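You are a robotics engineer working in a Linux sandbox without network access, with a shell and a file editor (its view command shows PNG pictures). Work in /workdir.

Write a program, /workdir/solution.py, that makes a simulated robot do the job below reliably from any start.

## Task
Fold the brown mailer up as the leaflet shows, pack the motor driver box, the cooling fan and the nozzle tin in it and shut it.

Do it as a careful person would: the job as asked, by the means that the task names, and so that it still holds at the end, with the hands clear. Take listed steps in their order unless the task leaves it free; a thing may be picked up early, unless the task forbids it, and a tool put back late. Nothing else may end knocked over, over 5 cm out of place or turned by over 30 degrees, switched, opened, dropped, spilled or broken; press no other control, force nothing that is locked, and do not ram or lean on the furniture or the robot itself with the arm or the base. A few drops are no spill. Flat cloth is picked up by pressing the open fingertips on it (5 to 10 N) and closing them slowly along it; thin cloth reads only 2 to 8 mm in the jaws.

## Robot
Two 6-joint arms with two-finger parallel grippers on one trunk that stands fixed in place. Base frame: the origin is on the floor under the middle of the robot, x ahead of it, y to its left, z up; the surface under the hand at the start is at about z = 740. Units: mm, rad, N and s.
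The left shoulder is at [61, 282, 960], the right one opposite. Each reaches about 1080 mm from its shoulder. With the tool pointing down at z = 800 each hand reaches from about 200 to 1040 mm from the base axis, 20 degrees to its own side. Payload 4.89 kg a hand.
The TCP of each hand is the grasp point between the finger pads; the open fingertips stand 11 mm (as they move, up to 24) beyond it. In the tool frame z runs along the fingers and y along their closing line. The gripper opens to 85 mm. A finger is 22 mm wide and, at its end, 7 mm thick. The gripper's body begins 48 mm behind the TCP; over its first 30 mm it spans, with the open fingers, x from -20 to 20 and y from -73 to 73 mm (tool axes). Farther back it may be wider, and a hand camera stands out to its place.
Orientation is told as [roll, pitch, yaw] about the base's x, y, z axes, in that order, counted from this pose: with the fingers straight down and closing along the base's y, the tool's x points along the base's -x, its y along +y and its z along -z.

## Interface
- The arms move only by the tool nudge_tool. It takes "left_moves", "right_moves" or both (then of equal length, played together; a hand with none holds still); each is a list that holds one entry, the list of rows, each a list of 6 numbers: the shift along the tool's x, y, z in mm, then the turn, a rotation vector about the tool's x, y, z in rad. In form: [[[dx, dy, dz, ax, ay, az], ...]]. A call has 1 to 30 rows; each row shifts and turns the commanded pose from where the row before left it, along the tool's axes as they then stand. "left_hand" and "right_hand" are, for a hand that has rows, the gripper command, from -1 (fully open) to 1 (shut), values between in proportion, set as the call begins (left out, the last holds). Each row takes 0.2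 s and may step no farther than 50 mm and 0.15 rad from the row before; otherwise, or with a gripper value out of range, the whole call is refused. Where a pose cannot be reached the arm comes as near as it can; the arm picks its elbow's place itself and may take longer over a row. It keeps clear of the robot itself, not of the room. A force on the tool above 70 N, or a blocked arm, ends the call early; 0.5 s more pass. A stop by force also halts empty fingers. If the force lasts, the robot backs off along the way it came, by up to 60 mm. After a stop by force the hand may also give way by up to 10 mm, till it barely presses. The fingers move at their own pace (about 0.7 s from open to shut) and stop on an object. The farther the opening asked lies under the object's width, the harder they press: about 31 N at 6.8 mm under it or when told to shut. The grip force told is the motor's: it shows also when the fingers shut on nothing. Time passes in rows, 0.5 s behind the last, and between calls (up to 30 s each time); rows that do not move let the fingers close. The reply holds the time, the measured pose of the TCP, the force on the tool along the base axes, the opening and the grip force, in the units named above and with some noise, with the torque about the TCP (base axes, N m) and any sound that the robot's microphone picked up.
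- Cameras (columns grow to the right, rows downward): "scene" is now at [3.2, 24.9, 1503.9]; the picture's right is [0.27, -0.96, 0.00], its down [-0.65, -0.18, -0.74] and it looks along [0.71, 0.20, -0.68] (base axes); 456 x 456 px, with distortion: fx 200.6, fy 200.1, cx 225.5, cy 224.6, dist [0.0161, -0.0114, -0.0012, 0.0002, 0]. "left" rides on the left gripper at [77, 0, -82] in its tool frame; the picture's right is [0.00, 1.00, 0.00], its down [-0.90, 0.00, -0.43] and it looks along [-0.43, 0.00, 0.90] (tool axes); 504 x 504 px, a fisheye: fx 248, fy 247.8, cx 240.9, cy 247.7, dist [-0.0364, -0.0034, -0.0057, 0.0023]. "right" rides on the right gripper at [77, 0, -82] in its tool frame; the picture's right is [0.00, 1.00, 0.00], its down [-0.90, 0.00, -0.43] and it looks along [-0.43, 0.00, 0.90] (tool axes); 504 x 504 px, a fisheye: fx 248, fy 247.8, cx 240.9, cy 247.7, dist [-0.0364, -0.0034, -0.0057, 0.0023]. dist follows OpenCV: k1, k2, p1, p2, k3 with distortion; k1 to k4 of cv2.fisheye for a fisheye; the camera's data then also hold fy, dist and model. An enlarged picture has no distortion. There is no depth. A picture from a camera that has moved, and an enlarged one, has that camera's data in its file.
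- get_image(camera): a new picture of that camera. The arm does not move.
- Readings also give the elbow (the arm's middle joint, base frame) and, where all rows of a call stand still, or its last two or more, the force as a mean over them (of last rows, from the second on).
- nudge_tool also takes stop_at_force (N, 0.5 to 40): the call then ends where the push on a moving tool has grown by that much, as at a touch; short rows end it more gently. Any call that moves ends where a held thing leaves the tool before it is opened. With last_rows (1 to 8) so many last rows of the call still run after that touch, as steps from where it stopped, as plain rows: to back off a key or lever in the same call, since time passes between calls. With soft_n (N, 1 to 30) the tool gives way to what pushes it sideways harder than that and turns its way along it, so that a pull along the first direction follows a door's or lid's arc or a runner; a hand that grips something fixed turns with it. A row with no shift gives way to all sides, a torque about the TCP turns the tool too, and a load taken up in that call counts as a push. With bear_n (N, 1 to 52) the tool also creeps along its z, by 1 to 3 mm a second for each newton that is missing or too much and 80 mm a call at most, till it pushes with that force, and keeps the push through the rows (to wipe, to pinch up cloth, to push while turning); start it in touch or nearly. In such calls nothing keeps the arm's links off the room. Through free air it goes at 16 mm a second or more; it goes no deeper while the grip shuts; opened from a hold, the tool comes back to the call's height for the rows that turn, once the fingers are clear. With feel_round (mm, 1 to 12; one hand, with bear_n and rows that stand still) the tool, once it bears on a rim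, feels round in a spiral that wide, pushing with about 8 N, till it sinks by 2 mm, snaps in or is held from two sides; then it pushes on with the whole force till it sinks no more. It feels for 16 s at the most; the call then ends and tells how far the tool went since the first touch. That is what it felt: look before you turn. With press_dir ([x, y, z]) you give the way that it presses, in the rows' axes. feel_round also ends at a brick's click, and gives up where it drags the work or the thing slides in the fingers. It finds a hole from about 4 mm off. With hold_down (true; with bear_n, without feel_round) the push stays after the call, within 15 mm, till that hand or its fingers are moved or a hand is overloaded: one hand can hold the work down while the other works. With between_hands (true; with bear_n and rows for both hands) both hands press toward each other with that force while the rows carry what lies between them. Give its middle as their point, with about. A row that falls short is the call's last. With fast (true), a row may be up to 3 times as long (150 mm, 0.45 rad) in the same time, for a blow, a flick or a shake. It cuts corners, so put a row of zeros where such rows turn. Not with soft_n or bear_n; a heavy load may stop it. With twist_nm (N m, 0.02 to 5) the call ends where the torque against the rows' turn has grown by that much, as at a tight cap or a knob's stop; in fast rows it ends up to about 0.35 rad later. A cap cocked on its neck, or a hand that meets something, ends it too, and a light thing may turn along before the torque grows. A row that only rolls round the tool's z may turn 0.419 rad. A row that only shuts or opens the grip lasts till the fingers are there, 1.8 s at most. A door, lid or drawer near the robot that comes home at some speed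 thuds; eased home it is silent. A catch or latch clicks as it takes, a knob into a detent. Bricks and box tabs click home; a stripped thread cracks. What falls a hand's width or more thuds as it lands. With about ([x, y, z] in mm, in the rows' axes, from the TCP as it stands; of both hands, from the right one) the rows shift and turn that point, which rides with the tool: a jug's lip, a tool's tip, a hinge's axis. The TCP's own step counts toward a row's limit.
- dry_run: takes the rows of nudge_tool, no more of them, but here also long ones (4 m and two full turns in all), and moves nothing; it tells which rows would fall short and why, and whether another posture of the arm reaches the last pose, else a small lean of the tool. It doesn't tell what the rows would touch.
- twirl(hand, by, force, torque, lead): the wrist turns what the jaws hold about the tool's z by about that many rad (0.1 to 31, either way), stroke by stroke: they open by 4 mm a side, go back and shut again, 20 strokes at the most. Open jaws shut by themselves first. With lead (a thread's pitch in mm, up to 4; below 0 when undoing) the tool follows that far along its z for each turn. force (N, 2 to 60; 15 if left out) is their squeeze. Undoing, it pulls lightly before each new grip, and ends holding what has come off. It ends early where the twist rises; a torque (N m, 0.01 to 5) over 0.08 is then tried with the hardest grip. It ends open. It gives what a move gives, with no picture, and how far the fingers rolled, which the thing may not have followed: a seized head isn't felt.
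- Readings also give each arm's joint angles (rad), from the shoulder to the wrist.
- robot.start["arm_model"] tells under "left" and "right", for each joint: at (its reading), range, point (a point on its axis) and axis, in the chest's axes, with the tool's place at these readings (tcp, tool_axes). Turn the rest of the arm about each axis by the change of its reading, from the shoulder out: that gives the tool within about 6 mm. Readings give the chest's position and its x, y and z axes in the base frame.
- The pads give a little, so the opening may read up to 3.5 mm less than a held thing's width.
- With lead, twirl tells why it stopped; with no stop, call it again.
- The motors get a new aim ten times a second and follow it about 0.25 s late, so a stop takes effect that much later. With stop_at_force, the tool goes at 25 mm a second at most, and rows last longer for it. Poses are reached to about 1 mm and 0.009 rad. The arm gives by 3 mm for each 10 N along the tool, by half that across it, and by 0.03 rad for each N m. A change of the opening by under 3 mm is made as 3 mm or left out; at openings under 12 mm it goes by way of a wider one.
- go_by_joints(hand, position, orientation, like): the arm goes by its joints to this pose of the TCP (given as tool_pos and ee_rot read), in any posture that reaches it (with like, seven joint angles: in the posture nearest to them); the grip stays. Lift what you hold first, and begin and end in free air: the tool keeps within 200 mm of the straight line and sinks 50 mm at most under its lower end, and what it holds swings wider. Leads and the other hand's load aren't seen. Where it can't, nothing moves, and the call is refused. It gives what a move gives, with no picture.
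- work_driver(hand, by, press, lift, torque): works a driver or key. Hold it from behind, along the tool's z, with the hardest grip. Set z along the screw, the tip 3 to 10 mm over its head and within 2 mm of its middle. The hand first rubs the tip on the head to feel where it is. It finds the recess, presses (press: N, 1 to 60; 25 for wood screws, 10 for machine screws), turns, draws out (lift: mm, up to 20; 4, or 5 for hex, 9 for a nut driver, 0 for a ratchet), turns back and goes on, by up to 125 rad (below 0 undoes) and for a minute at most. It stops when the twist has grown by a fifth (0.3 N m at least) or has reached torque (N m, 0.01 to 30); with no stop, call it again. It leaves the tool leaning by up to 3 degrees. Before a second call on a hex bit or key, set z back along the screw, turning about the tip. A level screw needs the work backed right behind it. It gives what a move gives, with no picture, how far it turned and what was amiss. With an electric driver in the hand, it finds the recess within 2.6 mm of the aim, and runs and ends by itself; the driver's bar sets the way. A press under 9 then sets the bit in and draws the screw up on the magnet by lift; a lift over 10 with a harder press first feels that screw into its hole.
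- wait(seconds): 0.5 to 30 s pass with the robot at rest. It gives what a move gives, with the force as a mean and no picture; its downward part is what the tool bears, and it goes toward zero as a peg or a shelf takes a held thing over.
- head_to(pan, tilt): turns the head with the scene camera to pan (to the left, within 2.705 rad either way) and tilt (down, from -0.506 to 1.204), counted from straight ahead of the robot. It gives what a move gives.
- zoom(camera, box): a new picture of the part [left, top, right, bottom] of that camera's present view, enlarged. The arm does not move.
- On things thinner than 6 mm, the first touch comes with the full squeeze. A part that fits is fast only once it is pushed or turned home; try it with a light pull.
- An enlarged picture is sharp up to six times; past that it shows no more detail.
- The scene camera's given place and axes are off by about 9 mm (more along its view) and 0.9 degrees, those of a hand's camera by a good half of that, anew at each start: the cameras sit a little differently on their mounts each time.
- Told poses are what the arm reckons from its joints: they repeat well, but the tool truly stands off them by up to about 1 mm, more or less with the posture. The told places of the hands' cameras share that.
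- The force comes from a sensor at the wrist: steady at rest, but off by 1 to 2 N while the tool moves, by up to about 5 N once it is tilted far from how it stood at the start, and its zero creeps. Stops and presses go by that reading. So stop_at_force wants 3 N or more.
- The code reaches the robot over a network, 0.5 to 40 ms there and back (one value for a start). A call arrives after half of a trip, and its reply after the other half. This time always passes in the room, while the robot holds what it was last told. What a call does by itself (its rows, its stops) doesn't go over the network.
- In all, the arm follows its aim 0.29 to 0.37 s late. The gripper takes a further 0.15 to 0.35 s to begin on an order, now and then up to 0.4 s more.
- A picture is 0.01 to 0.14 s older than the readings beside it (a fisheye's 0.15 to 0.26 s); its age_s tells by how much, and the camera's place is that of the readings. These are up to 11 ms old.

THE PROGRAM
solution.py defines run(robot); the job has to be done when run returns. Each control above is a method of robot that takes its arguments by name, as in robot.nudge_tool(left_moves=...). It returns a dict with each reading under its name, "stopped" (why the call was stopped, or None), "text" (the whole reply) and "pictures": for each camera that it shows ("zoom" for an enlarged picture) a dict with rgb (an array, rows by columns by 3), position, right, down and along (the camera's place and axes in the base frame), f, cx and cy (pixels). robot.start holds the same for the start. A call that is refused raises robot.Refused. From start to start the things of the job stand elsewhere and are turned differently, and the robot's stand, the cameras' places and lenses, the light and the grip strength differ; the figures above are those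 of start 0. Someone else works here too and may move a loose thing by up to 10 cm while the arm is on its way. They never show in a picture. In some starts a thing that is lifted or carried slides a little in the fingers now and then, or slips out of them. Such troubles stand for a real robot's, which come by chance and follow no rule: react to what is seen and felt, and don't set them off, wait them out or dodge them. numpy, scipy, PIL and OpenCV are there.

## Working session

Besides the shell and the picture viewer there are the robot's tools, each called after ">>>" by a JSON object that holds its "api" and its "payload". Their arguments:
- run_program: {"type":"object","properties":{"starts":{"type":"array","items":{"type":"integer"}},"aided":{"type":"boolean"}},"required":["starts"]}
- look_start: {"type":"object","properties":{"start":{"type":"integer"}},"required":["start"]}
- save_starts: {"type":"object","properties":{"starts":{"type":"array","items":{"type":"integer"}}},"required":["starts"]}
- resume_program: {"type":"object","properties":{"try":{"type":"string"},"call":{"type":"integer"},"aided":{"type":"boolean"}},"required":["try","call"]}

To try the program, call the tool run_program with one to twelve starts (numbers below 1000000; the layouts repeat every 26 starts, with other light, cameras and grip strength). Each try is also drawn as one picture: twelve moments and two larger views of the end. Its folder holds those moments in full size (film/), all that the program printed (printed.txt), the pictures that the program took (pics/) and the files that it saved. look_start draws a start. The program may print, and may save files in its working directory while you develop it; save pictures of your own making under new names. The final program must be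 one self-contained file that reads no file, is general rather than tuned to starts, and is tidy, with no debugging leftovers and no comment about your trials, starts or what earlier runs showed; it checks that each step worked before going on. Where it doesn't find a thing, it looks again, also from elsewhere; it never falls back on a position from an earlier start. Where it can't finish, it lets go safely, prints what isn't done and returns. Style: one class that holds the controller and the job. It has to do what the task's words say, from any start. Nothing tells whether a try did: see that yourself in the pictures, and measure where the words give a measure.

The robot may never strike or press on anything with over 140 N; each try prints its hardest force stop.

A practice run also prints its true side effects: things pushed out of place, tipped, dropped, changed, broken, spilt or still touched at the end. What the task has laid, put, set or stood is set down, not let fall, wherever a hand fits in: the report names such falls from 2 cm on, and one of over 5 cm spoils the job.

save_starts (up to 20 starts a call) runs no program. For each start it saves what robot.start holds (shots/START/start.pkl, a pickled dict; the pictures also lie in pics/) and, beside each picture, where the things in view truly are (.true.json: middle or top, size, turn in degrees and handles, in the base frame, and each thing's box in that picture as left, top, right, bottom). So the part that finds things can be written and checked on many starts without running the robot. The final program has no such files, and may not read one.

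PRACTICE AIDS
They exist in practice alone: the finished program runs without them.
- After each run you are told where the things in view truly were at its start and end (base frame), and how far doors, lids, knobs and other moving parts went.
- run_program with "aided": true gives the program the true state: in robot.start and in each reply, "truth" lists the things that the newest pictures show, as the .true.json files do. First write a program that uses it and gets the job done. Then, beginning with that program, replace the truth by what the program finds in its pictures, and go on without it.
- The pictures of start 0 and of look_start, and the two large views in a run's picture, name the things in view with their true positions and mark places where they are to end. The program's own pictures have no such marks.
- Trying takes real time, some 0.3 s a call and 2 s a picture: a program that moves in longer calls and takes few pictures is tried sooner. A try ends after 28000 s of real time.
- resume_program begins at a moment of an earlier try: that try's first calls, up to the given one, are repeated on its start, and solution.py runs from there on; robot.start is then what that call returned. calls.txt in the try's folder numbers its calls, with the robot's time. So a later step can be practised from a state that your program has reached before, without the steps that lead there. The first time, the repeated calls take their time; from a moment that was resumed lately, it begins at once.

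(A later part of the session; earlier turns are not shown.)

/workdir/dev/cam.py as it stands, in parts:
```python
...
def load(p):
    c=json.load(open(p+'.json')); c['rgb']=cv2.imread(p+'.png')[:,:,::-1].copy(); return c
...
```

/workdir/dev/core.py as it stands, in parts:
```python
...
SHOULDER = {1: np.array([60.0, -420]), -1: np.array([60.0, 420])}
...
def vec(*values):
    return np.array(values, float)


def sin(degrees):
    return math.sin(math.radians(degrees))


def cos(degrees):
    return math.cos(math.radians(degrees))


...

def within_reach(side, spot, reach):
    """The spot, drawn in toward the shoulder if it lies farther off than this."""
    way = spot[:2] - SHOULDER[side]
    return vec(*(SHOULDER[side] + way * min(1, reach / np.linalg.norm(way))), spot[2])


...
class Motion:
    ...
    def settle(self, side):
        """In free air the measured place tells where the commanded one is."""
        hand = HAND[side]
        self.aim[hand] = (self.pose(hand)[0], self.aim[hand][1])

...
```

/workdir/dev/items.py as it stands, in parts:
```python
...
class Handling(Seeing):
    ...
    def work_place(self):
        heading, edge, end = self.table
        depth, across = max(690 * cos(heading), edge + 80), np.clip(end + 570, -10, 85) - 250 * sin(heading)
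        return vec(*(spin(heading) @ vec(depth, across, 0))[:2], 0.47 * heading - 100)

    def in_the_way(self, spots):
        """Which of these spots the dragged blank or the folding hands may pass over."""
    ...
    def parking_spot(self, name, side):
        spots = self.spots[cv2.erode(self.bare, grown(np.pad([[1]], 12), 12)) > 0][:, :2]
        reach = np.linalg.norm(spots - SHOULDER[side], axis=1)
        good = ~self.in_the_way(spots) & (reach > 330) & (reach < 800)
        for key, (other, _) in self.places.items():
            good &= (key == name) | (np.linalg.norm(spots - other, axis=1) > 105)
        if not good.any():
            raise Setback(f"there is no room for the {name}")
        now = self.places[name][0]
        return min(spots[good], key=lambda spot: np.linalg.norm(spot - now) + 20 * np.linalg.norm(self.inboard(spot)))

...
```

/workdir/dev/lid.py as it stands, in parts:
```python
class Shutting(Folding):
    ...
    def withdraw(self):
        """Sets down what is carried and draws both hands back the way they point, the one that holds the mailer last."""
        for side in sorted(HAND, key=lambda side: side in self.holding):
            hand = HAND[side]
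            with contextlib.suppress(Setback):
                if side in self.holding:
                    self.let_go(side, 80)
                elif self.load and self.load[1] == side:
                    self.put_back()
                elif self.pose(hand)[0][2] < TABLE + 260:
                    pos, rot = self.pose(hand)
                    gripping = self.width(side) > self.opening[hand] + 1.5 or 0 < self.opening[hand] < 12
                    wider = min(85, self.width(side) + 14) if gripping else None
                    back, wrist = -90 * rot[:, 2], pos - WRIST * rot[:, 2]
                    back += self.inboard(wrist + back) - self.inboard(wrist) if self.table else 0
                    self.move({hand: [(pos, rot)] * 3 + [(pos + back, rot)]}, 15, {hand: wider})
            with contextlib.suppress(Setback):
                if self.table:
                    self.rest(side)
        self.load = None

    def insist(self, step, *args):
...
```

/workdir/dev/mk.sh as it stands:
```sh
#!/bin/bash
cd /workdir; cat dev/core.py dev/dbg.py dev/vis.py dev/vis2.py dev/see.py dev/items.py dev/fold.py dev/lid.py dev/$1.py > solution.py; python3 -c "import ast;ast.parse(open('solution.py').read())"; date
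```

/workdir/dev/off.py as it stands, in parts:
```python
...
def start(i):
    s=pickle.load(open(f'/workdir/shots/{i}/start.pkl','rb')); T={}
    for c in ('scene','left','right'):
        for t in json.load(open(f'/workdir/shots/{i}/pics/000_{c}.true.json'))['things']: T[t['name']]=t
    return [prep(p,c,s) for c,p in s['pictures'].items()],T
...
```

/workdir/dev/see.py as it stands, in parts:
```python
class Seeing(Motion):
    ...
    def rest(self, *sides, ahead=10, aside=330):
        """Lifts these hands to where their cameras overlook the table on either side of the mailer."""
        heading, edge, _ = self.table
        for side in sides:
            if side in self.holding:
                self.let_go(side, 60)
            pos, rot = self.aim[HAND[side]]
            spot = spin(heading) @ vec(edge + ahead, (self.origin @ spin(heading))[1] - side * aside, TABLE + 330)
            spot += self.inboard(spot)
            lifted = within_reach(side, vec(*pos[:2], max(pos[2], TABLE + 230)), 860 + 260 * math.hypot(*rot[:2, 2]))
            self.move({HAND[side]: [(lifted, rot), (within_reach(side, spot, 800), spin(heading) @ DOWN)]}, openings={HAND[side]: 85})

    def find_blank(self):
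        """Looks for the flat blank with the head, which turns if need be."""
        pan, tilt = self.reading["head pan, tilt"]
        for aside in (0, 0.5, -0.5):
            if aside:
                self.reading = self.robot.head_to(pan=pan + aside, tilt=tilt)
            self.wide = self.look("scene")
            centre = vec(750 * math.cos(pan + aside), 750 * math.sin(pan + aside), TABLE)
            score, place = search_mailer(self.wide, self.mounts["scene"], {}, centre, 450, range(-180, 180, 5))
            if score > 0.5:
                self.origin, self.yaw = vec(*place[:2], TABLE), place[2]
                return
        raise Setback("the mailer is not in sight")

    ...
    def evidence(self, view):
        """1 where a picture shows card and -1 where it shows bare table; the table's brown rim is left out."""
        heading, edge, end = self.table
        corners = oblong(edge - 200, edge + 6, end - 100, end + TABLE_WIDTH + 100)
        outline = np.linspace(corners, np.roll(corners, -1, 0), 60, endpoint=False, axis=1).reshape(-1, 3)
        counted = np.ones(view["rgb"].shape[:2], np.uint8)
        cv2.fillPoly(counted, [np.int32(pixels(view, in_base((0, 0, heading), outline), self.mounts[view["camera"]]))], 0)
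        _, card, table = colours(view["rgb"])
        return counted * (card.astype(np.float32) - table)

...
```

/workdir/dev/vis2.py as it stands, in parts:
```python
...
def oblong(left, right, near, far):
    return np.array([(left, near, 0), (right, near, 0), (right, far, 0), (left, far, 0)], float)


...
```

>>> {"api": "resume_program", "payload": {"try": "051_start47", "call": 60, "aided": true}}

```text
start 47: the program ran to its end; ended at 103 s after 6 calls; force stops 0; side effects: order driver is still touched; picture: runs/052_start47/film.png
truly, at the start (base frame, mm): brown mailer middle [762.0, -48.0, 741.0], turned -108.0 degrees; motor driver box middle [699.0, 229.0, 748.0], turned 61.0 degrees; brown mailer inside top [766.0, -49.0, 743.0], turned -108.0 degrees; cooling fan middle [792.0, -354.0, 748.0], turned -111.0 degrees; nozzle tin middle [682.0, -405.0, 748.0], turned -69.0 degrees; brown mailer right inner wall middle [702.0, -237.0, 741.0], turned to 0.0 degrees (shut 90.0, open 0.0); brown mailer right wall top middle [713.0, -201.0, 741.0], turned to 0.0 degrees (shut 90.0, open 0.0); brown mailer left front ear middle [710.0, 84.0, 741.0], turned to -0.0 degrees (shut 90.0, open 0.0); brown mailer right outer wall middle [725.0, -165.0, 741.0], turned to -0.0 degrees (shut 90.0, open 0.0); brown mailer front wall middle [676.0, -20.0, 741.0], turned to 0.0 degrees (shut 90.0, open 0.0); brown mailer right back ear middle [814.0, -180.0, 741.0], turned to 0.0 degrees (shut 90.0, open 0.0); brown mailer right front ear middle [643.0, -126.0, 741.0], turned to -0.0 degrees (shut 90.0, open 0.0); brown mailer left outer wall middle [800.0, 69.0, 741.0], turned to -0.0 degrees (shut 90.0, open 0.0); brown mailer left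 wall top middle [811.0, 105.0, 741.0], turned to 0.0 degrees (shut 90.0, open 0.0); brown mailer right lid wing middle [903.0, -200.0, 741.0], turned to 0.0 degrees (shut 90.0, open 0.0); brown mailer left inner wall middle [822.0, 141.0, 741.0], turned to 0.0 degrees (shut 90.0, open 0.0)
truly, at the end (base frame, mm): brown mailer middle [762.0, -55.0, 742.0], turned -106.0 degrees; motor driver box middle [693.0, 177.0, 770.0], turned 62.0 degrees; brown mailer inside top [765.0, -56.0, 743.0], turned -106.0 degrees; cooling fan middle [792.0, -354.0, 748.0], turned -111.0 degrees; nozzle tin middle [682.0, -405.0, 748.0], turned -69.0 degrees; brown mailer left front ear middle [706.0, 75.0, 741.0], turned to 0.0 degrees (shut 90.0, open 0.0); brown mailer left inner wall middle [816.0, 135.0, 742.0], turned to -0.0 degrees (shut 90.0, open 0.0); brown mailer left wall top middle [806.0, 99.0, 742.0], turned to -0.0 degrees (shut 90.0, open 0.0); brown mailer left outer wall middle [795.0, 63.0, 742.0], turned to 0.0 degrees (shut 90.0, open 0.0); brown mailer front wall middle [674.0, -30.0, 741.0], turned to 0.0 degrees (shut 90.0, open 0.0); brown mailer left back ear middle [878.0, 26.0, 742.0], turned to 0.0 degrees (shut 90.0, open 0.0); brown mailer back wall middle [849.0, -80.0, 742.0], turned to -0.0 degrees (shut 90.0, open 0.0); brown mailer right front ear middle [645.0, -136.0, 741.0], turned to 0.0 degrees (shut 90.0, open 0.0); brown mailer left lid wing middle [963.0, -6.0, 742.0], turned to 0.0 degrees (shut 90.0, open 0.0); brown mailer right outer wall middle [728.0, -174.0, 742.0], turned to 0.0 degrees (shut 90.0, open 0.0); brown mailer lid middle [935.0, -105.0, 741.0], turned to 0.0 degrees (shut 90.0, open 0.0)
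truly, parts that move: brown mailer right inner wall turns from 90 (shut) to 0 (open) degrees: 0 at the start, 0 to 0 on the way, -0 at the end; brown mailer right wall top turns from 90 (shut) to 0 (open) degrees: 0 at the start, 0 to 0 on the way, -0 at the end; brown mailer left front ear turns from 90 (shut) to 0 (open) degrees: -0 at the start, -0 to -0 on the way, 0 at the end; brown mailer right outer wall turns from 90 (shut) to 0 (open) degrees: -0 at the start, -0 to -0 on the way, 0 at the end; brown mailer front wall turns from 90 (shut) to 0 (open) degrees: 0 at the start, 0 to 0 on the way, 0 at the end; brown mailer right back ear turns from 90 (shut) to 0 (open) degrees: 0 at the start, 0 to 0 on the way, 0 at the end; brown mailer right front ear turns from 90 (shut) to 0 (open) degrees: -0 at the start, -0 to -0 on the way, 0 at the end; brown mailer left outer wall turns from 90 (shut) to 0 (open) degrees: -0 at the start, -0 to -0 on the way, 0 at the end
[684.3, 161.7, 781.4] [2.0, 5.3, 20.5] [0.003, 0.023, 1.073]
stopped in row 3 (left hand): the force on the tool changed by as much as was asked; the commanded pose now lies on the row's line, as far along as the tool got [684.2, 162.0, 779.6] [0.3, -0.1, -0.2] 49.3 101.1
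[([692.0, 177.0, 770.0], 34)]
stopped in row 3 (left hand): the force on the tool changed by as much as was asked; the commanded pose now lies on the row's line, as far along as the tool got [684.4, 162.0, 779.5] [0.5, -0.3, 0.6] 49.3 102.2
[([693.0, 177.0, 770.0], 34)]
stopped in row 3 (left hand): the force on the tool changed by as much as was asked; the commanded pose now lies on the row's line, as far along as the tool got [684.4, 162.0, 779.5] [0.3, -0.2, 0.5] 49.3 103.3
[([693.0, 177.0, 770.0], 34)]
```

View /workdir/runs/051_start39/film.png

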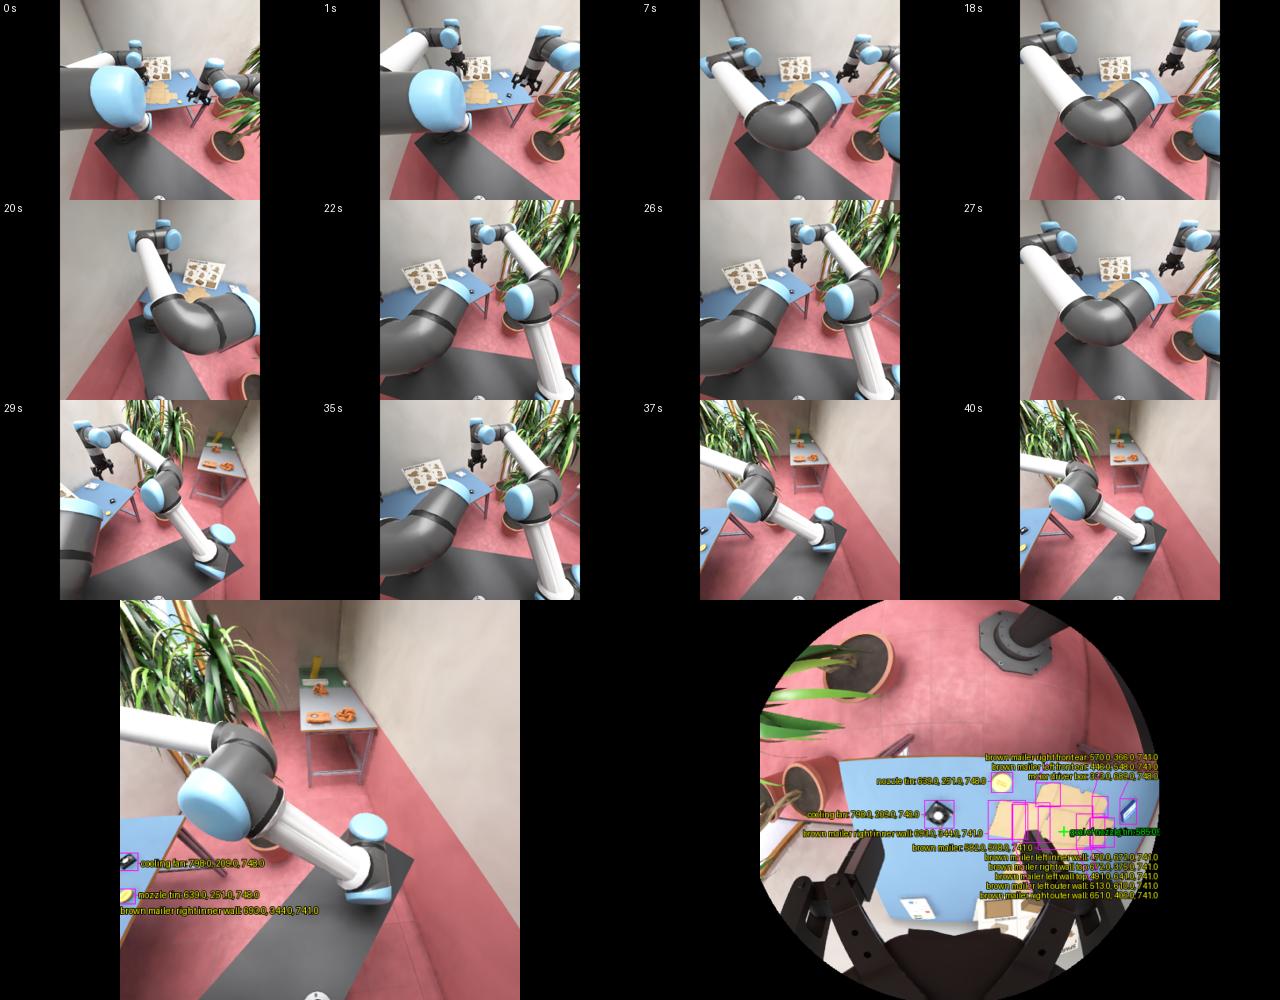

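```bash
cd /workdir; head -20 runs/051_start39/calls.txt | tr '\n' ';'; python3 -c "
import pickle,numpy as np
for k in range(26):
    s=pickle.load(open(f'shots/{k}/start.pkl','rb')); print(k,np.round(s['left_tool_pos']),np.round(s['left_ee_rot'],2),np.round(s['right_tool_pos']),np.round(s['right_ee_rot'],2),s['head pan, tilt']) if k in (0,2,12,13,14,16) else None
"; ls runs/051_start39/pics | grep png | tr '\n' ' '
```

```text
1 1.3 s nudge_tool;2 1.3 s get_image;3 2.5 s wait;4 2.6 s get_image;5 2.6 s get_image;6 2.7 s zoom;7 2.7 s zoom;8 4.9 s nudge_tool;9 7.2 s nudge_tool;10 7.3 s zoom;11 9.3 s nudge_tool;12 10.4 s wait;13 10.4 s get_image;14 11.9 s nudge_tool;15 12.0 s zoom;16 13.4 s nudge_tool;17 15.7 s nudge_tool;18 16.8 s nudge_tool;19 17.9 s nudge_tool;20 17.9 s get_image;0 [ 646.  290. 1034.] [-0.  0.  0.] [ 624. -123. 1014.] [0. 0. 0.] [0.272, 0.742]
2 [ 672.  312. 1058.] [0. 0. 0.] [ 642. -340. 1037.] [0. 0. 0.] [0.07, 0.813]
12 [ 625.  143. 1044.] [ 0.  0. -0.] [ 565. -326. 1034.] [0. 0. 0.] [-0.08, 0.791]
13 [ 404.  589. 1017.] [ 0. -0.  0.] [560.  34. 989.] [0. 0. 0.] [0.606, 0.81]
14 [ 613.  224. 1048.] [0. 0. 0.] [ 672. -240.  992.] [0. 0. 0.] [0.103, 0.759]
16 [ 673.  220. 1057.] [0. 0. 0.] [ 635. -369.  997.] [0. 0. 0.] [-0.047, 0.862]
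000_left.png 000_right.png 000_scene.png 002_scene.png 004_left.png 005_right.png 006_zoom.png 007_zoom.png 011_zoom.png 014_right.png 016_zoom.png 022_scene.png 024_scene.png 026_scene.png 027_zoom.png 031_scene.png 033_scene.png 035_scene.png 036_zoom.png 040_scene.png 042_scene.png 044_scene.png 045_zoom.png 
```

```bash
cd /workdir; python3 - <<'EOF'
def sub(f,a,b):
    s=open(f).read(); assert s.count(a)==1,(f,a,s.count(a)); open(f,'w').write(s.replace(a,b))
sub('dev/core.py','''def within_reach(side, spot, reach):
    """The spot, drawn in toward the shoulder if it lies farther off than this."""
    way = spot[:2] - SHOULDER[side]
    return vec(*(SHOULDER[side] + way * min(1, reach / np.linalg.norm(way))), spot[2])
''','''def within_reach(side, spot, least, most):
    """The spot, moved in line with the shoulder so that its distance from it lies between these limits."""
    way = spot[:2] - SHOULDER[side]
    distance = np.linalg.norm(way)
    return vec(*(SHOULDER[side] + way * np.clip(distance, least, most) / distance), spot[2])
''')
sub('dev/see.py','TABLE + 230)), 860 + 260','TABLE + 230)), 0, 860 + 260')
sub('dev/see.py','within_reach(side, spot, 800)','within_reach(side, spot, 510, 800)')
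sub('dev/see.py','''        pan, tilt = self.reading["head pan, tilt"]
        for aside in (0, 0.5, -0.5):
            if aside:
                self.reading = self.robot.head_to(pan=pan + aside, tilt=tilt)
''','''        pan, tilt = self.robot.start["head pan, tilt"]
        for aside in (0, 0.5, -0.5):
            self.reading = self.robot.head_to(pan=pan + aside, tilt=tilt)
''')
sub('dev/see.py','oblong(edge - 200, edge + 6,','oblong(edge - 200, edge + 4,')
sub('dev/items.py','''        good = ~self.in_the_way(spots) & (reach > 330) & (reach < 800)
''','''        depth = spots @ (cos(self.table[0]), sin(self.table[0])) - self.table[1]
        good = ~self.in_the_way(spots) & (reach > 330) & (reach < 800) & (depth > 50) & (depth < 420)
''')
sub('dev/items.py','max(690 * cos(heading), edge + 80), np.clip(end + 570, -10, 85)','max(690 * cos(heading), edge + 77), np.clip(end + 567, -10, 85)')
sub('dev/lid.py','''                if self.table:
                    self.rest(side)
''','''                if self.table:
                    self.rest(side)
                    self.settle(side)
''')
EOF
python3 dev/t.py "
for t in ((45,570,-664),(45,572,-690),(45,570,-680)):
    j=make(588,324,-79,t); w=j.work_place(); print(w); sim(*w.round(),t,4)
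"
```

```text
[589.6 325.4 -78.8]
(np.float64(590.0), np.float64(325.0), np.float64(-79.0)) [('r64:rolled', 31), ('r101:side pinched', 32), ('r66:side pinched', 32), ('r74:28', 33)] 7 ['call 89 left bad0 jump0.32 low1000000000', 'call 91 left bad0 jump0.32 low1000000000']
   plant [('152:held', (-251, 39, 994)), ('155:held', (-255, 44, 991)), ('50:back ear', (-130, 4, 973)), ('150:wing 140', (-255, 58, 986)), ('137:held', (-228, 58, 1096)), ('62:curled', (-294, 69, 930)), ('63:curl rest', (-288, 73, 910))]
   wall [('83:front ear', (219, 1)), ('91:edge', (248, 1)), ('89:edge', (253, 1)), ('84:front ear', (259, 1)), ('92:edge', (261, 1)), ('98:curled', (261, 1)), ('99:curl rest', (265, 1))]
[591.  326.8 -78.8]
(np.float64(591.0), np.float64(327.0), np.float64(-79.0)) [('r64:rolled', 30), ('r101:side pinched', 31), ('r66:side pinched', 31), ('r74:28', 32)] 7 ['call 89 left bad0 jump0.32 low1000000000', 'call 91 left bad0 jump0.32 low1000000000']
   plant [('152:held', (-250, 65, 994)), ('155:held', (-255, 71, 991)), ('50:back ear', (-130, 31, 973)), ('150:wing 140', (-255, 84, 986)), ('137:held', (-228, 84, 1096)), ('62:curled', (-294, 96, 927)), ('63:curl rest', (-288, 100, 910))]
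   wall [('83:front ear', (192, 1)), ('91:edge', (222, 1)), ('89:edge', (226, 1)), ('84:front ear', (232, 1)), ('92:edge', (234, 1)), ('98:curled', (234, 1)), ('99:curl rest', (239, 1))]
[589.6 325.4 -78.8]
(np.float64(590.0), np.float64(325.0), np.float64(-79.0)) [('r64:rolled', 31), ('r101:side pinched', 32), ('r66:side pinched', 32), ('r74:28', 33)] 7 ['call 89 left bad0 jump0.32 low1000000000', 'call 91 left bad0 jump0.32 low1000000000']
   plant [('152:held', (-251, 55, 994)), ('155:held', (-255, 60, 991)), ('50:back ear', (-130, 20, 973)), ('150:wing 140', (-255, 74, 986)), ('137:held', (-228, 74, 1096)), ('62:curled', (-294, 85, 930)), ('63:curl rest', (-288, 89, 910))]
   wall [('83:front ear', (203, 1)), ('91:edge', (232, 1)), ('89:edge', (237, 1)), ('84:front ear', (243, 1)), ('92:edge', (245, 1)), ('98:curled', (245, 1)), ('99:curl rest', (249, 1))]
```

```bash
cd /workdir; dev/mk.sh e18
```

```text
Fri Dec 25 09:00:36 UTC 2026
```

>>> {"api": "run_program", "payload": {"starts": [39,46,47], "aided": true}}

```text
start 39: the program ran to its end; ended at 494 s after 347 calls; force stops 0; side effects: none; picture: runs/053_start39/film.png
truly, at the start (base frame, mm): brown mailer middle [582.0, 508.0, 741.0], turned -56.0 degrees; motor driver box middle [333.0, 689.0, 748.0], turned -7.0 degrees; brown mailer inside top [585.0, 510.0, 743.0], turned -56.0 degrees; cooling fan middle [798.0, 209.0, 748.0], turned -82.0 degrees; nozzle tin middle [639.0, 251.0, 748.0], turned -65.0 degrees; brown mailer left front ear middle [446.0, 548.0, 741.0], turned to -0.0 degrees (shut 90.0, open 0.0); brown mailer front wall middle [507.0, 457.0, 741.0], turned to 0.0 degrees (shut 90.0, open 0.0); brown mailer left outer wall middle [513.0, 610.0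, 741.0], turned to -0.0 degrees (shut 90.0, open 0.0); brown mailer left wall top middle [491.0, 641.0, 741.0], turned to 0.0 degrees (shut 90.0, open 0.0); brown mailer left inner wall middle [470.0, 672.0, 741.0], turned to 0.0 degrees (shut 90.0, open 0.0); brown mailer left back ear middle [594.0, 649.0, 741.0], turned to 0.0 degrees (shut 90.0, open 0.0); brown mailer right front ear middle [570.0, 366.0, 741.0], turned to -0.0 degrees (shut 90.0, open 0.0); brown mailer back wall middle [657.0, 559.0, 741.0], turned to -0.0 degrees (shut 90.0, open 0.0); brown mailer right outer wall middle [651.0, 406.0, 741.0], turned to -0.0 degrees (shut 90.0, open 0.0); brown mailer right wall top middle [672.0, 375.0, 741.0], turned to 0.0 degrees (shut 90.0, open 0.0); brown mailer left lid wing middle [673.0, 694.0, 741.0], turned to 0.0 degrees (shut 90.0, open 0.0)
truly, at the end (base frame, mm): brown mailer middle [598.0, 329.0, 741.0], turned -76.0 degrees; motor driver box middle [333.0, 689.0, 748.0], turned -7.0 degrees; brown mailer inside top [602.0, 330.0, 743.0], turned -76.0 degrees; cooling fan middle [589.0, 754.0, 748.0], turned -78.0 degrees; nozzle tin middle [415.0, 757.0, 748.0], turned -38.0 degrees; brown mailer left front ear middle [547.0, 404.0, 775.0], turned to 90.0 degrees (shut 90.0, open 0.0); brown mailer front wall middle [543.0, 316.0, 776.0], turned to 89.8 degrees (shut 90.0, open 0.0); brown mailer left outer wall middle [569.0, 449.0, 742.0], turned to 0.0 degrees (shut 90.0, open 0.0); brown mailer left back ear middle [609.0, 420.0, 776.0], turned to 89.0 degrees (shut 90.0, open 0.0); brown mailer left wall top middle [560.0, 486.0, 742.0], turned to 0.5 degrees (shut 90.0, open 0.0); brown mailer left inner wall middle [551.0, 522.0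, 742.0], turned to -0.0 degrees (shut 90.0, open 0.0); brown mailer right front ear middle [588.0, 239.0, 775.0], turned to 89.5 degrees (shut 90.0, open 0.0); brown mailer back wall middle [654.0, 343.0, 776.0], turned to 87.9 degrees (shut 90.0, open 0.0); brown mailer right inner wall middle [618.0, 250.0, 776.0], turned to 85.8 degrees (shut 90.0, open 0.0); brown mailer right wall top middle [618.0, 247.0, 810.0], turned to 93.6 degrees (shut 90.0, open 0.0); brown mailer left lid wing middle [655.0, 447.0, 860.0], turned to 21.6 degrees (shut 90.0, open 0.0)
truly, parts that move: brown mailer left front ear turns from 90 (shut) to 0 (open) degrees: -0 at the start, -78.9 to 172 on the way, 90 at the end; brown mailer front wall turns from 90 (shut) to 0 (open) degrees: 0 at the start, 0 to 162 on the way, 89.8 at the end; brown mailer left outer wall turns from 90 (shut) to 0 (open) degrees: -0 at the start, -0 to 0.3 on the way, 0 at the end; brown mailer left wall top turns from 90 (shut) to 0 (open) degrees: 0 at the start, 0 to 0.8 on the way, 0.5 at the end; brown mailer left inner wall turns from 90 (shut) to 0 (open) degrees: 0 at the start, 0 to 0.1 on the way, -0 at the end; brown mailer left back ear turns from 90 (shut) to 0 (open) degrees: 0 at the start, -65.3 to 172 on the way, 89 at the end; brown mailer right front ear turns from 90 (shut) to 0 (open) degrees: -0 at the start, -78.9 to 169.1 on the way, 89.5 at the end; brown mailer back wall turns from 90 (shut) to 0 (open) degrees: -0 at the start, -0 to 158 on the way, 87.9 at the end
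  >> 237 heard: click, click
  >> 258 left hand out of reach, approached as far as the arm can: row 9 (row 9: the arm would meet the robot's body; short by 11.0 mm and 0.07 rad)
Trying again, because out of reach.
trouble #258 t389 off[-0.1 -0.4  0.1] lid=-34
  >> 260 left hand out of reach, approached as far as the arm can: row 4 (row 4: the arm would meet the robot's body; short by 13.0 mm and 0.0 rad)
  >> 261 left hand out of reach, approached as far as the arm can: row 1 (row 1: the arm would meet the robot's body; short by 38.0 mm and 0.0 rad)
  >> 286 left hand out of reach, approached as far as the arm can: row 9 (row 9: the arm would meet the robot's body; short by 7.0 mm and 0.052 rad)
Trying again, because out of reach.
trouble #286 t422 off[ 0.5 -1.6 -0.2]
  >> 288 left hand out of reach, approached as far as the arm can: row 4 (row 4: the arm would meet the robot's body; short by 15.0 mm and 0.0 rad)
  >> 289 left hand out of reach, approached as far as the arm can: row 1 (row 1: the arm would meet the robot's body; short by 38.0 mm and 0.0 rad)
  >> 314 left hand out of reach, approached as far as the arm can: row 9 (row 9: the arm would meet the robot's body; short by 7.0 mm and 0.052 rad)
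Trying again, because out of reach.
trouble #314 t454 off[ 0.6 -1.9 -0.1]
  >> 316 left hand out of reach, approached as far as the arm can: row 4 (row 4: the arm would meet the robot's body; short by 15.0 mm and 0.0 rad)
  >> 317 left hand out of reach, approached as far as the arm can: row 1 (row 1: the arm would meet the robot's body; short by 38.0 mm and 0.0 rad)
  >> 342 left hand out of reach, approached as far as the arm can: row 9 (row 9: the arm would meet the robot's body; short by 6.0 mm and 0.035 rad)
Stopped, because out of reach. Not done: roll and lock the left side; pack the motor driver box; pack the cooling fan; pack the nozzle tin; fold the tuck flap; fold the right wing; fold the left wing; shut the lid.
trouble #342 t487 off[ 0.1 -1.8 -0.1]
  >> 344 left hand out of reach, approached as far as the arm can: row 4 (row 4: the arm would meet the robot's body; short by 15.0 mm and 0.0 rad)
  >> 345 left hand out of reach, approached as far as the arm can: row 1 (row 1: the arm would meet the robot's body; short by 40.0 mm and 0.0 rad)

start 46: the program ran to its end; ended at 526 s after 345 calls; force stops 0; side effects: none; picture: runs/053_start46/film.png
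truly, at the start (base frame, mm): brown mailer middle [758.0, 145.0, 741.0], turned -61.0 degrees; motor driver box middle [722.0, 431.0, 748.0], turned 144.0 degrees; brown mailer inside top [761.0, 147.0, 743.0], turned -61.0 degrees; cooling fan middle [692.0, -230.0, 748.0], turned -38.0 degrees; nozzle tin middle [806.0, -238.0, 748.0], turned -160.0 degrees; brown mailer left front ear middle [626.0, 198.0, 741.0], turned to -0.0 degrees (shut 90.0, open 0.0); brown mailer left wall top middle [680.0, 285.0, 741.0], turned to 0.0 degrees (shut 90.0, open 0.0); brown mailer left inner wall middle [661.0, 318.0, 741.0], turned to 0.0 degrees (shut 90.0, open 0.0); brown mailer left outer wall middle [698.0, 252.0, 741.0], turned to -0.0 degrees (shut 90.0, open 0.0); brown mailer front wall middle [678.0, 101.0, 741.0], turned to 0.0 degrees (shut 90.0, open 0.0); brown mailer left back ear middle [783.0, 284.0, 741.0], turned to 0.0 degrees (shut 90.0, open 0.0); brown mailer right front ear middle [733.0, 5.0, 741.0], turned to -0.0 degrees (shut 90.0, open 0.0); brown mailer back wall middle [837.0, 189.0, 741.0], turned to -0.0 degrees (shut 90.0, open 0.0); brown mailer left lid wing middle [865.0, 322.0, 741.0], turned to 0.0 degrees (shut 90.0, open 0.0)
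truly, at the end (base frame, mm): brown mailer middle [620.0, 77.0, 785.0], turned -81.0 degrees; motor driver box middle [664.0, 435.0, 748.0], turned 170.0 degrees; brown mailer inside top [623.0, 78.0, 783.0], turned -81.0 degrees; cooling fan middle [733.0, -315.0, 748.0], turned -99.0 degrees; nozzle tin middle [846.0, -325.0, 748.0], turned 175.0 degrees; brown mailer left inner wall middle [590.0, 273.0, 791.0], turned to 1.1 degrees (shut 90.0, open 0.0); brown mailer left front ear middle [579.0, 176.0, 862.0], turned to -32.8 degrees (shut 90.0, open 0.0); brown mailer left wall top middle [595.0, 236.0, 789.0], turned to 1.0 degrees (shut 90.0, open 0.0); brown mailer right wall top middle [682.0, -49.0, 820.0], turned to 18.6 degrees (shut 90.0, open 0.0); brown mailer right inner wall middle [696.0, -22.0, 838.0], turned to 69.2 degrees (shut 90.0, open 0.0); brown mailer right front ear middle [636.0, -9.0, 830.0], turned to 85.6 degrees (shut 90.0, open 0.0); brown mailer left outer wall middle [600.0, 199.0, 788.0], turned to 0.2 degrees (shut 90.0, open 0.0); brown mailer right outer wall middle [656.0, -29.0, 800.0], turned to 50.7 degrees (shut 90.0, open 0.0); brown mailer left back ear middle [673.0, 198.0, 752.0], turned to -7.9 degrees (shut 90.0, open 0.0); brown mailer front wall middle [605.0, 73.0, 850.0], turned to 87.2 degrees (shut 90.0, open 0.0); brown mailer right back ear middle [696.0, 0.0, 774.0], turned to 82.5 degrees (shut 90.0, open 0.0)
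truly, parts that move: brown mailer left front ear turns from 90 (shut) to 0 (open) degrees: -0 at the start, -78.8 to 0.1 on the way, -32.8 at the end; brown mailer left wall top turns from 90 (shut) to 0 (open) degrees: 0 at the start, 0 to 1.1 on the way, 1 at the end; brown mailer left inner wall turns from 90 (shut) to 0 (open) degrees: 0 at the start, 0 to 1.2 on the way, 1.1 at the end; brown mailer left outer wall turns from 90 (shut) to 0 (open) degrees: -0 at the start, -0 to 0.8 on the way, 0.2 at the end; brown mailer front wall turns from 90 (shut) to 0 (open) degrees: 0 at the start, 0 to 162.1 on the way, 87.2 at the end; brown mailer left back ear turns from 90 (shut) to 0 (open) degrees: 0 at the start, -32.7 to 0.1 on the way, -7.9 at the end; brown mailer right front ear turns from 90 (shut) to 0 (open) degrees: -0 at the start, -78.8 to 165.4 on the way, 85.6 at the end; brown mailer back wall turns from 90 (shut) to 0 (open) degrees: -0 at the start, -0 to 148.7 on the way, 63.8 at the end
Trying again, because the right walls are not between the fingers.
trouble #238 t341 off[ 8.2 -1.1  0.2]
Trying again, because the right walls are not between the fingers.
trouble #272 t398 off[ 8.2 -2.4  0.1]
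Trying again, because the right walls are not between the fingers.
trouble #306 t457 off[ 7.1 -1.6 -0.1]
Stopped, because the right walls are not between the fingers. Not done: roll and lock the right side; fold the left front ear in; fold the left back ear in; roll and lock the left side; pack the motor driver box; pack the cooling fan; pack the nozzle tin; fold the tuck flap; fold the right wing; fold the left wing; shut the lid.
trouble #340 t516 off[ 7.2 -0.7 -0.1]

start 47: the program ran to its end; ended at 827 s after 598 calls; force stops 0; side effects: none; picture: runs/053_start47/film.png
truly, at the start (base frame, mm): brown mailer middle [762.0, -48.0, 741.0], turned -108.0 degrees; motor driver box middle [699.0, 229.0, 748.0], turned 61.0 degrees; brown mailer inside top [766.0, -49.0, 743.0], turned -108.0 degrees; cooling fan middle [792.0, -354.0, 748.0], turned -111.0 degrees; nozzle tin middle [682.0, -405.0, 748.0], turned -69.0 degrees; brown mailer right inner wall middle [702.0, -237.0, 741.0], turned to 0.0 degrees (shut 90.0, open 0.0); brown mailer right wall top middle [713.0, -201.0, 741.0], turned to 0.0 degrees (shut 90.0, open 0.0); brown mailer left front ear middle [710.0, 84.0, 741.0], turned to -0.0 degrees (shut 90.0, open 0.0); brown mailer right outer wall middle [725.0, -165.0, 741.0], turned to -0.0 degrees (shut 90.0, open 0.0); brown mailer front wall middle [676.0, -20.0, 741.0], turned to 0.0 degrees (shut 90.0, open 0.0); brown mailer right back ear middle [814.0, -180.0, 741.0], turned to 0.0 degrees (shut 90.0, open 0.0); brown mailer right front ear middle [643.0, -126.0, 741.0], turned to -0.0 degrees (shut 90.0, open 0.0); brown mailer left outer wall middle [800.0, 69.0, 741.0], turned to -0.0 degrees (shut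 90.0, open 0.0); brown mailer left wall top middle [811.0, 105.0, 741.0], turned to 0.0 degrees (shut 90.0, open 0.0); brown mailer right lid wing middle [903.0, -200.0, 741.0], turned to 0.0 degrees (shut 90.0, open 0.0); brown mailer left inner wall middle [822.0, 141.0, 741.0], turned to 0.0 degrees (shut 90.0, open 0.0)
truly, at the end (base frame, mm): brown mailer middle [697.0, -8.0, 741.0], turned -98.0 degrees; brown mailer right wall top middle [685.0, -93.0, 810.0], turned to 93.5 degrees (shut 90.0, open 0.0); brown mailer left wall top middle [709.0, 76.0, 810.0], turned to 92.9 degrees (shut 90.0, open 0.0); brown mailer right front ear middle [654.0, -88.0, 775.0], turned to 89.5 degrees (shut 90.0, open 0.0); brown mailer right outer wall middle [685.0, -96.0, 776.0], turned to 89.6 degrees (shut 90.0, open 0.0); brown mailer right lid wing middle [688.0, -83.0, 783.0], turned to 94.7 degrees (shut 90.0, open 0.0); brown mailer right inner wall middle [686.0, -89.0, 776.0], turned to 85.9 degrees (shut 90.0, open 0.0); brown mailer left outer wall middle [710.0, 79.0, 776.0], turned to 89.6 degrees (shut 90.0, open 0.0); brown mailer left lid wing middle [710.0, 66.0, 783.0], turned to 94.3 degrees (shut 90.0, open 0.0); brown mailer left inner wall middle [709.0, 72.0, 776.0], turned to 86.5 degrees (shut 90.0, open 0.0); brown mailer lid middle [698.0, -9.0, 808.0], turned to 91.5 degrees (shut 90.0, open 0.0); brown mailer front wall middle [641.0, 0.0, 776.0], turned to 89.4 degrees (shut 90.0, open 0.0); brown mailer tuck flap middle [644.0, -1.0, 775.0], turned to 88.1 degrees (shut 90.0, open 0.0)
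truly, parts that move: brown mailer right inner wall turns from 90 (shut) to 0 (open) degrees: 0 at the start, 0 to 131.2 on the way, 85.9 at the end; brown mailer right wall top turns from 90 (shut) to 0 (open) degrees: 0 at the start, -0.2 to 95 on the way, 93.5 at the end; brown mailer left front ear turns from 90 (shut) to 0 (open) degrees: -0 at the start, -78.8 to 172 on the way, 89.5 at the end; brown mailer right outer wall turns from 90 (shut) to 0 (open) degrees: -0 at the start, -0 to 90.4 on the way, 89.6 at the end; brown mailer front wall turns from 90 (shut) to 0 (open) degrees: 0 at the start, 0 to 162 on the way, 89.4 at the end; brown mailer right back ear turns from 90 (shut) to 0 (open) degrees: 0 at the start, -64.3 to 167.7 on the way, 89.5 at the end; brown mailer right front ear turns from 90 (shut) to 0 (open) degrees: -0 at the start, -78.8 to 172 on the way, 89.5 at the end; brown mailer left outer wall turns from 90 (shut) to 0 (open) degrees: -0 at the start, -0 to 90.4 on the way, 89.6 at the end
  >> 265 heard: click, click
  >> 323 heard: click, click
  >> 349 heard: thud
Trying again, because stopped in row 8 (left hand): the held thing left the tool; the commanded pose is now the measured one.
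trouble #349 t498 off[0.2 0.2 0.3]
The mailer is folded, packed and shut.
```

```bash
cd /workdir; sed -n '/raise the back/,/trouble/p' runs/053_start46/locs.txt | cut -c1-190; echo; sed -n '/raise the back/,/locked/p' runs/053_start47/locs.txt | grep -v "^loc" | cut -c1-170
```

```text
STEP raise the back wall #120 t162 off[-0.3 -0.8 -0.1] 
loc #125 n354 err[ 0.  -1.4  0.1] 
held #129 t172 tip[ -0.8 -35.3   4.8] F[ 2.2 -4.1 42. ] w86/2 off[ 0.  -1.3  0. ] 
loc #133 n300 err[-0.4 -1.3  0.1] 
edge #137 t181 tip[134.8 191.3  -0.2] F[4.9 0.3 2.7] w41/3 off[-0.3 -1.1  0.4] 
peeled #138 t184 tip[110.3 191.8  46.5] F[3.1 2.  1.2] w41/2 off[-1.4 -0.9  0.6] rw=51
loc #143 n303 err[-1.1 -1.5 -0.1] rw=21(+0)
pinched #146 t193 tip[104.8 186.5  28.9] F[ 3.8  1.8 -1.2] w3/25 off[-1.2 -1.1 -0.1] back=4 lid=2 rw=28
carried #147 t197 tip[105.9  50.8 136.5] F[ 0.3  9.1 -1.9] w4/25 off[-0.5 -1.2 -0.3] back=96 lid=-22
loc #154 n199 err[-0.7 -1.4  0.2] back=39(+0)
pressed #159 t220 tip[37.5 21.2 25.2] F[ 2.2  2.1 41.4] w0/20 off[-0.3 -1.2  0.1] back=149 lbe=-33 lid=-54 rbe=-33 rw=22
loc #164 n259 err[-0.6 -1.6 -0. ] back=76(+2)
STEP raise the front wall #164 t225 off[-0.6 -1.6 -0. ] back=76 lbe=-13 rbe=-13
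loc #170 n338 err[-0.8 -1.5 -0. ] 
held #174 t235 tip[45.3 29.   4.4] F[-2.4 -1.6 40.1] w0/22 off[-0.6 -1.2 -0.1] lid=-23
loc #178 n278 err[-1.  -1.5 -0. ] 
edge #182 t246 tip[  30.3 -125.9   -2. ] F[-0.5 -7.6 -0.4] w41/4 off[-1.1 -1.4  0. ] 
peeled #184 t250 tip[ 31.  -95.4  55. ] F[ 1.4 -2.7 -1.9] w40/1 off[-1.2 -0.2  0.5] front=56
loc #189 n200 err[-0.6 -1.2 -0. ] front=24(-2)
pressed #194 t267 tip[29.6 -9.2 17.5] F[ 4.3  0.1 37.9] w0/20 off[-0.9 -1.1 -0.1] front=162 lfe=-79 rfe=-79
loc #199 n293 err[-0.7 -1.3 -0.1] front=90(-0)
STEP fold the right front ear in #199 t271 off[-0.7 -1.3 -0.1] front=90 lfe=-41 rfe=-41
front ear #201 t280 tip[ 50.1 -39.2  17.2] F[ 1.2  2.2 -0.2] w0/24 off[-0.8 -1.3 -0.1] front=81 rfe=165
loc #206 n268 err[-1.2 -1.4 -0.2] rfe=86(+1)
STEP fold the right back ear in #206 t283 off[-1.2 -1.4 -0.2] rfe=86
back ear #208 t292 tip[49.9 40.3 17.3] F[ 0.1  0.5 -3.3] w0/24 off[-1.4 -1.4 -0.2] back=67 rbe=164
loc #213 n332 err[-1.5 -1.3 -0.1] rbe=85(+1)
STEP roll and lock the right side #213 t295 off[-1.5 -1.3 -0.1] rbe=85
edge #220 t309 tip[228.6   1.3  -0.2] F[7.  0.6 1.8] w41/4 off[-1.5 -1.2  0.1] front=90
peeled #221 t313 tip[182.9   0.7  66.5] F[ 0.1  0.7 -0.5] w40/0 off[-1.7 -1.3 -0.2] ri=22
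loc #226 n389 err[-1.3 -1.3 -0.2] ri=22(-0)
curled #227 t324 tip[36.1  0.5 54.6] F[0.3 1.6 0.4] w40/0 off[-1.3 -1.3 -0.2] front=89 rbe=89 rfe=89 ri=112 ro=89 rt=12
curl rest #228 t326 off[-1.3 -1.3 -0.2] rbe=85 rfe=86 ri=56 ro=42
loc #232 n321 err[-1.3 -1.3 -0.2] ro=42(-0)
rolled #233 t333 tip[90.9 27.9 46.8] F[-0.2  0.6  2.3] w56/0 off[-1.3 -1.3 -0.2] rbe=89 rfe=90 ri=111 ro=90 rt=9
side pinched #238 t341 tip[81.4 29.3 29.4] F[-6.8 -1.5 19.3] w34/25 off[ 8.2 -1.1  0.2] ri=116 rt=34
trouble #238 t341 off[ 8.2 -1.1  0.2] 

STEP raise the back wall #132 t165 off[0.2 0.4 0.1] 
held #141 t175 tip[ -0.3 -36.2   4.8] F[ 3.4 -0.4 41.8] w86/1 off[0.5 0.1 0.3] 
edge #149 t184 tip[135.2 190.5   0.5] F[ 6.6 -1.   3.7] w42/3 off[ 0.3 -0.   0.3] 
peeled #150 t187 tip[111.1 190.7  47.1] F[3.7 1.6 1.1] w41/2 off[0.  0.3 0.6] rw=51
pinched #158 t196 tip[105.7 187.2  29.7] F[ 6.7 -0.9  1.1] w3/24 off[-0.3  0.   0.7] back=4 lid=2 rw=29
carried #159 t200 tip[107.5  52.5 135.6] F[6.3 6.5 0.7] w4/25 off[-0.  -0.3  0.4] back=95 lid=-23
pressed #171 t223 tip[38.  18.4 22.5] F[ 3.2 -4.  32.2] w0/19 off[ 0.4 -0.2 -0.1] back=158 lbe=-64 lid=-66 rbe=-64 rw=22
STEP raise the front wall #176 t228 off[ 0.6 -0.3  0.3] back=79 lbe=-32 rbe=-32
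held #186 t239 tip[44.3 29.7  4.3] F[-0.4 -4.4 40.7] w0/23 off[0.5 0.5 0.2] lid=-29
edge #194 t250 tip[  29.9 -123.9   -1.1] F[ 0.  -7.2 -0.3] w41/3 off[0.4 0.3 0.2] 
peeled #195 t253 tip[ 31.  -93.4  55.5] F[ 3.2 -3.5 -1.2] w40/2 off[0.3 2.2 1. ] front=55
pressed #205 t270 tip[ 28.1 -10.1  17.4] F[ 2.  -1.5 37. ] w0/19 off[-0.5  0.5  0.3] front=162 lfe=-79 rfe=-79
STEP fold the right front ear in #210 t274 off[0.1 0.6 0.3] front=90 lfe=-40 rfe=-40
front ear #212 t283 tip[ 49.8 -40.6  17.1] F[1.  0.1 1.6] w0/23 off[-0.   0.6  0.3] front=81 rfe=172
STEP fold the right back ear in #217 t287 off[-0.3  0.2  0. ] rfe=89
back ear #219 t295 tip[49.1 40.  17.5] F[ 1.8 -1.2  1.4] w0/23 off[-0.3  0.2  0.2] rbe=168
STEP roll and lock the right side #224 t299 off[-0.6  0.1  0. ] rbe=86
edge #231 t314 tip[229.5   0.6   0.2] F[ 7.4 -1.2  4.2] w41/3 off[-0.6  0.1  0. ] front=90
peeled #232 t317 tip[185.7   0.6  66.8] F[3.  0.9 1.3] w40/1 off[-0.6  0.2  0.2] ri=56 ro=2 rt=14
curled #238 t328 tip[36.4  0.4 56.1] F[ 1.7 -0.4  2.3] w40/0 off[-0.4  0.1  0.1] rbe=89 ri=111 ro=88 rt=11
curl rest #239 t330 off[-0.4  0.1  0.1] rbe=86 ri=55 ro=42
rolled #244 t338 tip[91.9 26.8 46.3] F[0.2 0.  1.8] w56/0 off[-0.1  0.3  0.2] rbe=89 ri=113 ro=89 rt=9
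side pinched #250 t349 tip[85.1 26.7 20.8] F[-0.3 -0.4  0.2] w9/24 off[-0.  -0.5  0. ] ri=123 ro=90 rt=57
miss [-0.1 -0.4  0. ] #255 t352 off[ 0.3 -0.7  0.1] 
foot #257 t356 tip[-81.7 -14.6  13.3] F[ 9.8 -3.7  1.4] w0/23 off[ 4.  -1.2  0.9] back=81 ri=121 rt=59
  jaws #257 t356 tip[88.7 26.7 21.2] F[ 7.9 -0.4  0.4] w9/23 off[ 4.  -1.2  0.9] 
28 #262 t366 tip[84.4 17.  73.8] F[ 1.8 -5.3 28.2] w0/19 off[ 1.1 -0.9  1. ] ri=114 rt=66
50 #265 t371 tip[83.8 17.4 71.9] F[  4.3 -10.9  48.6] w0/19 off[ 1.6 -0.9  1.2] back=83 ri=97 rt=83
```

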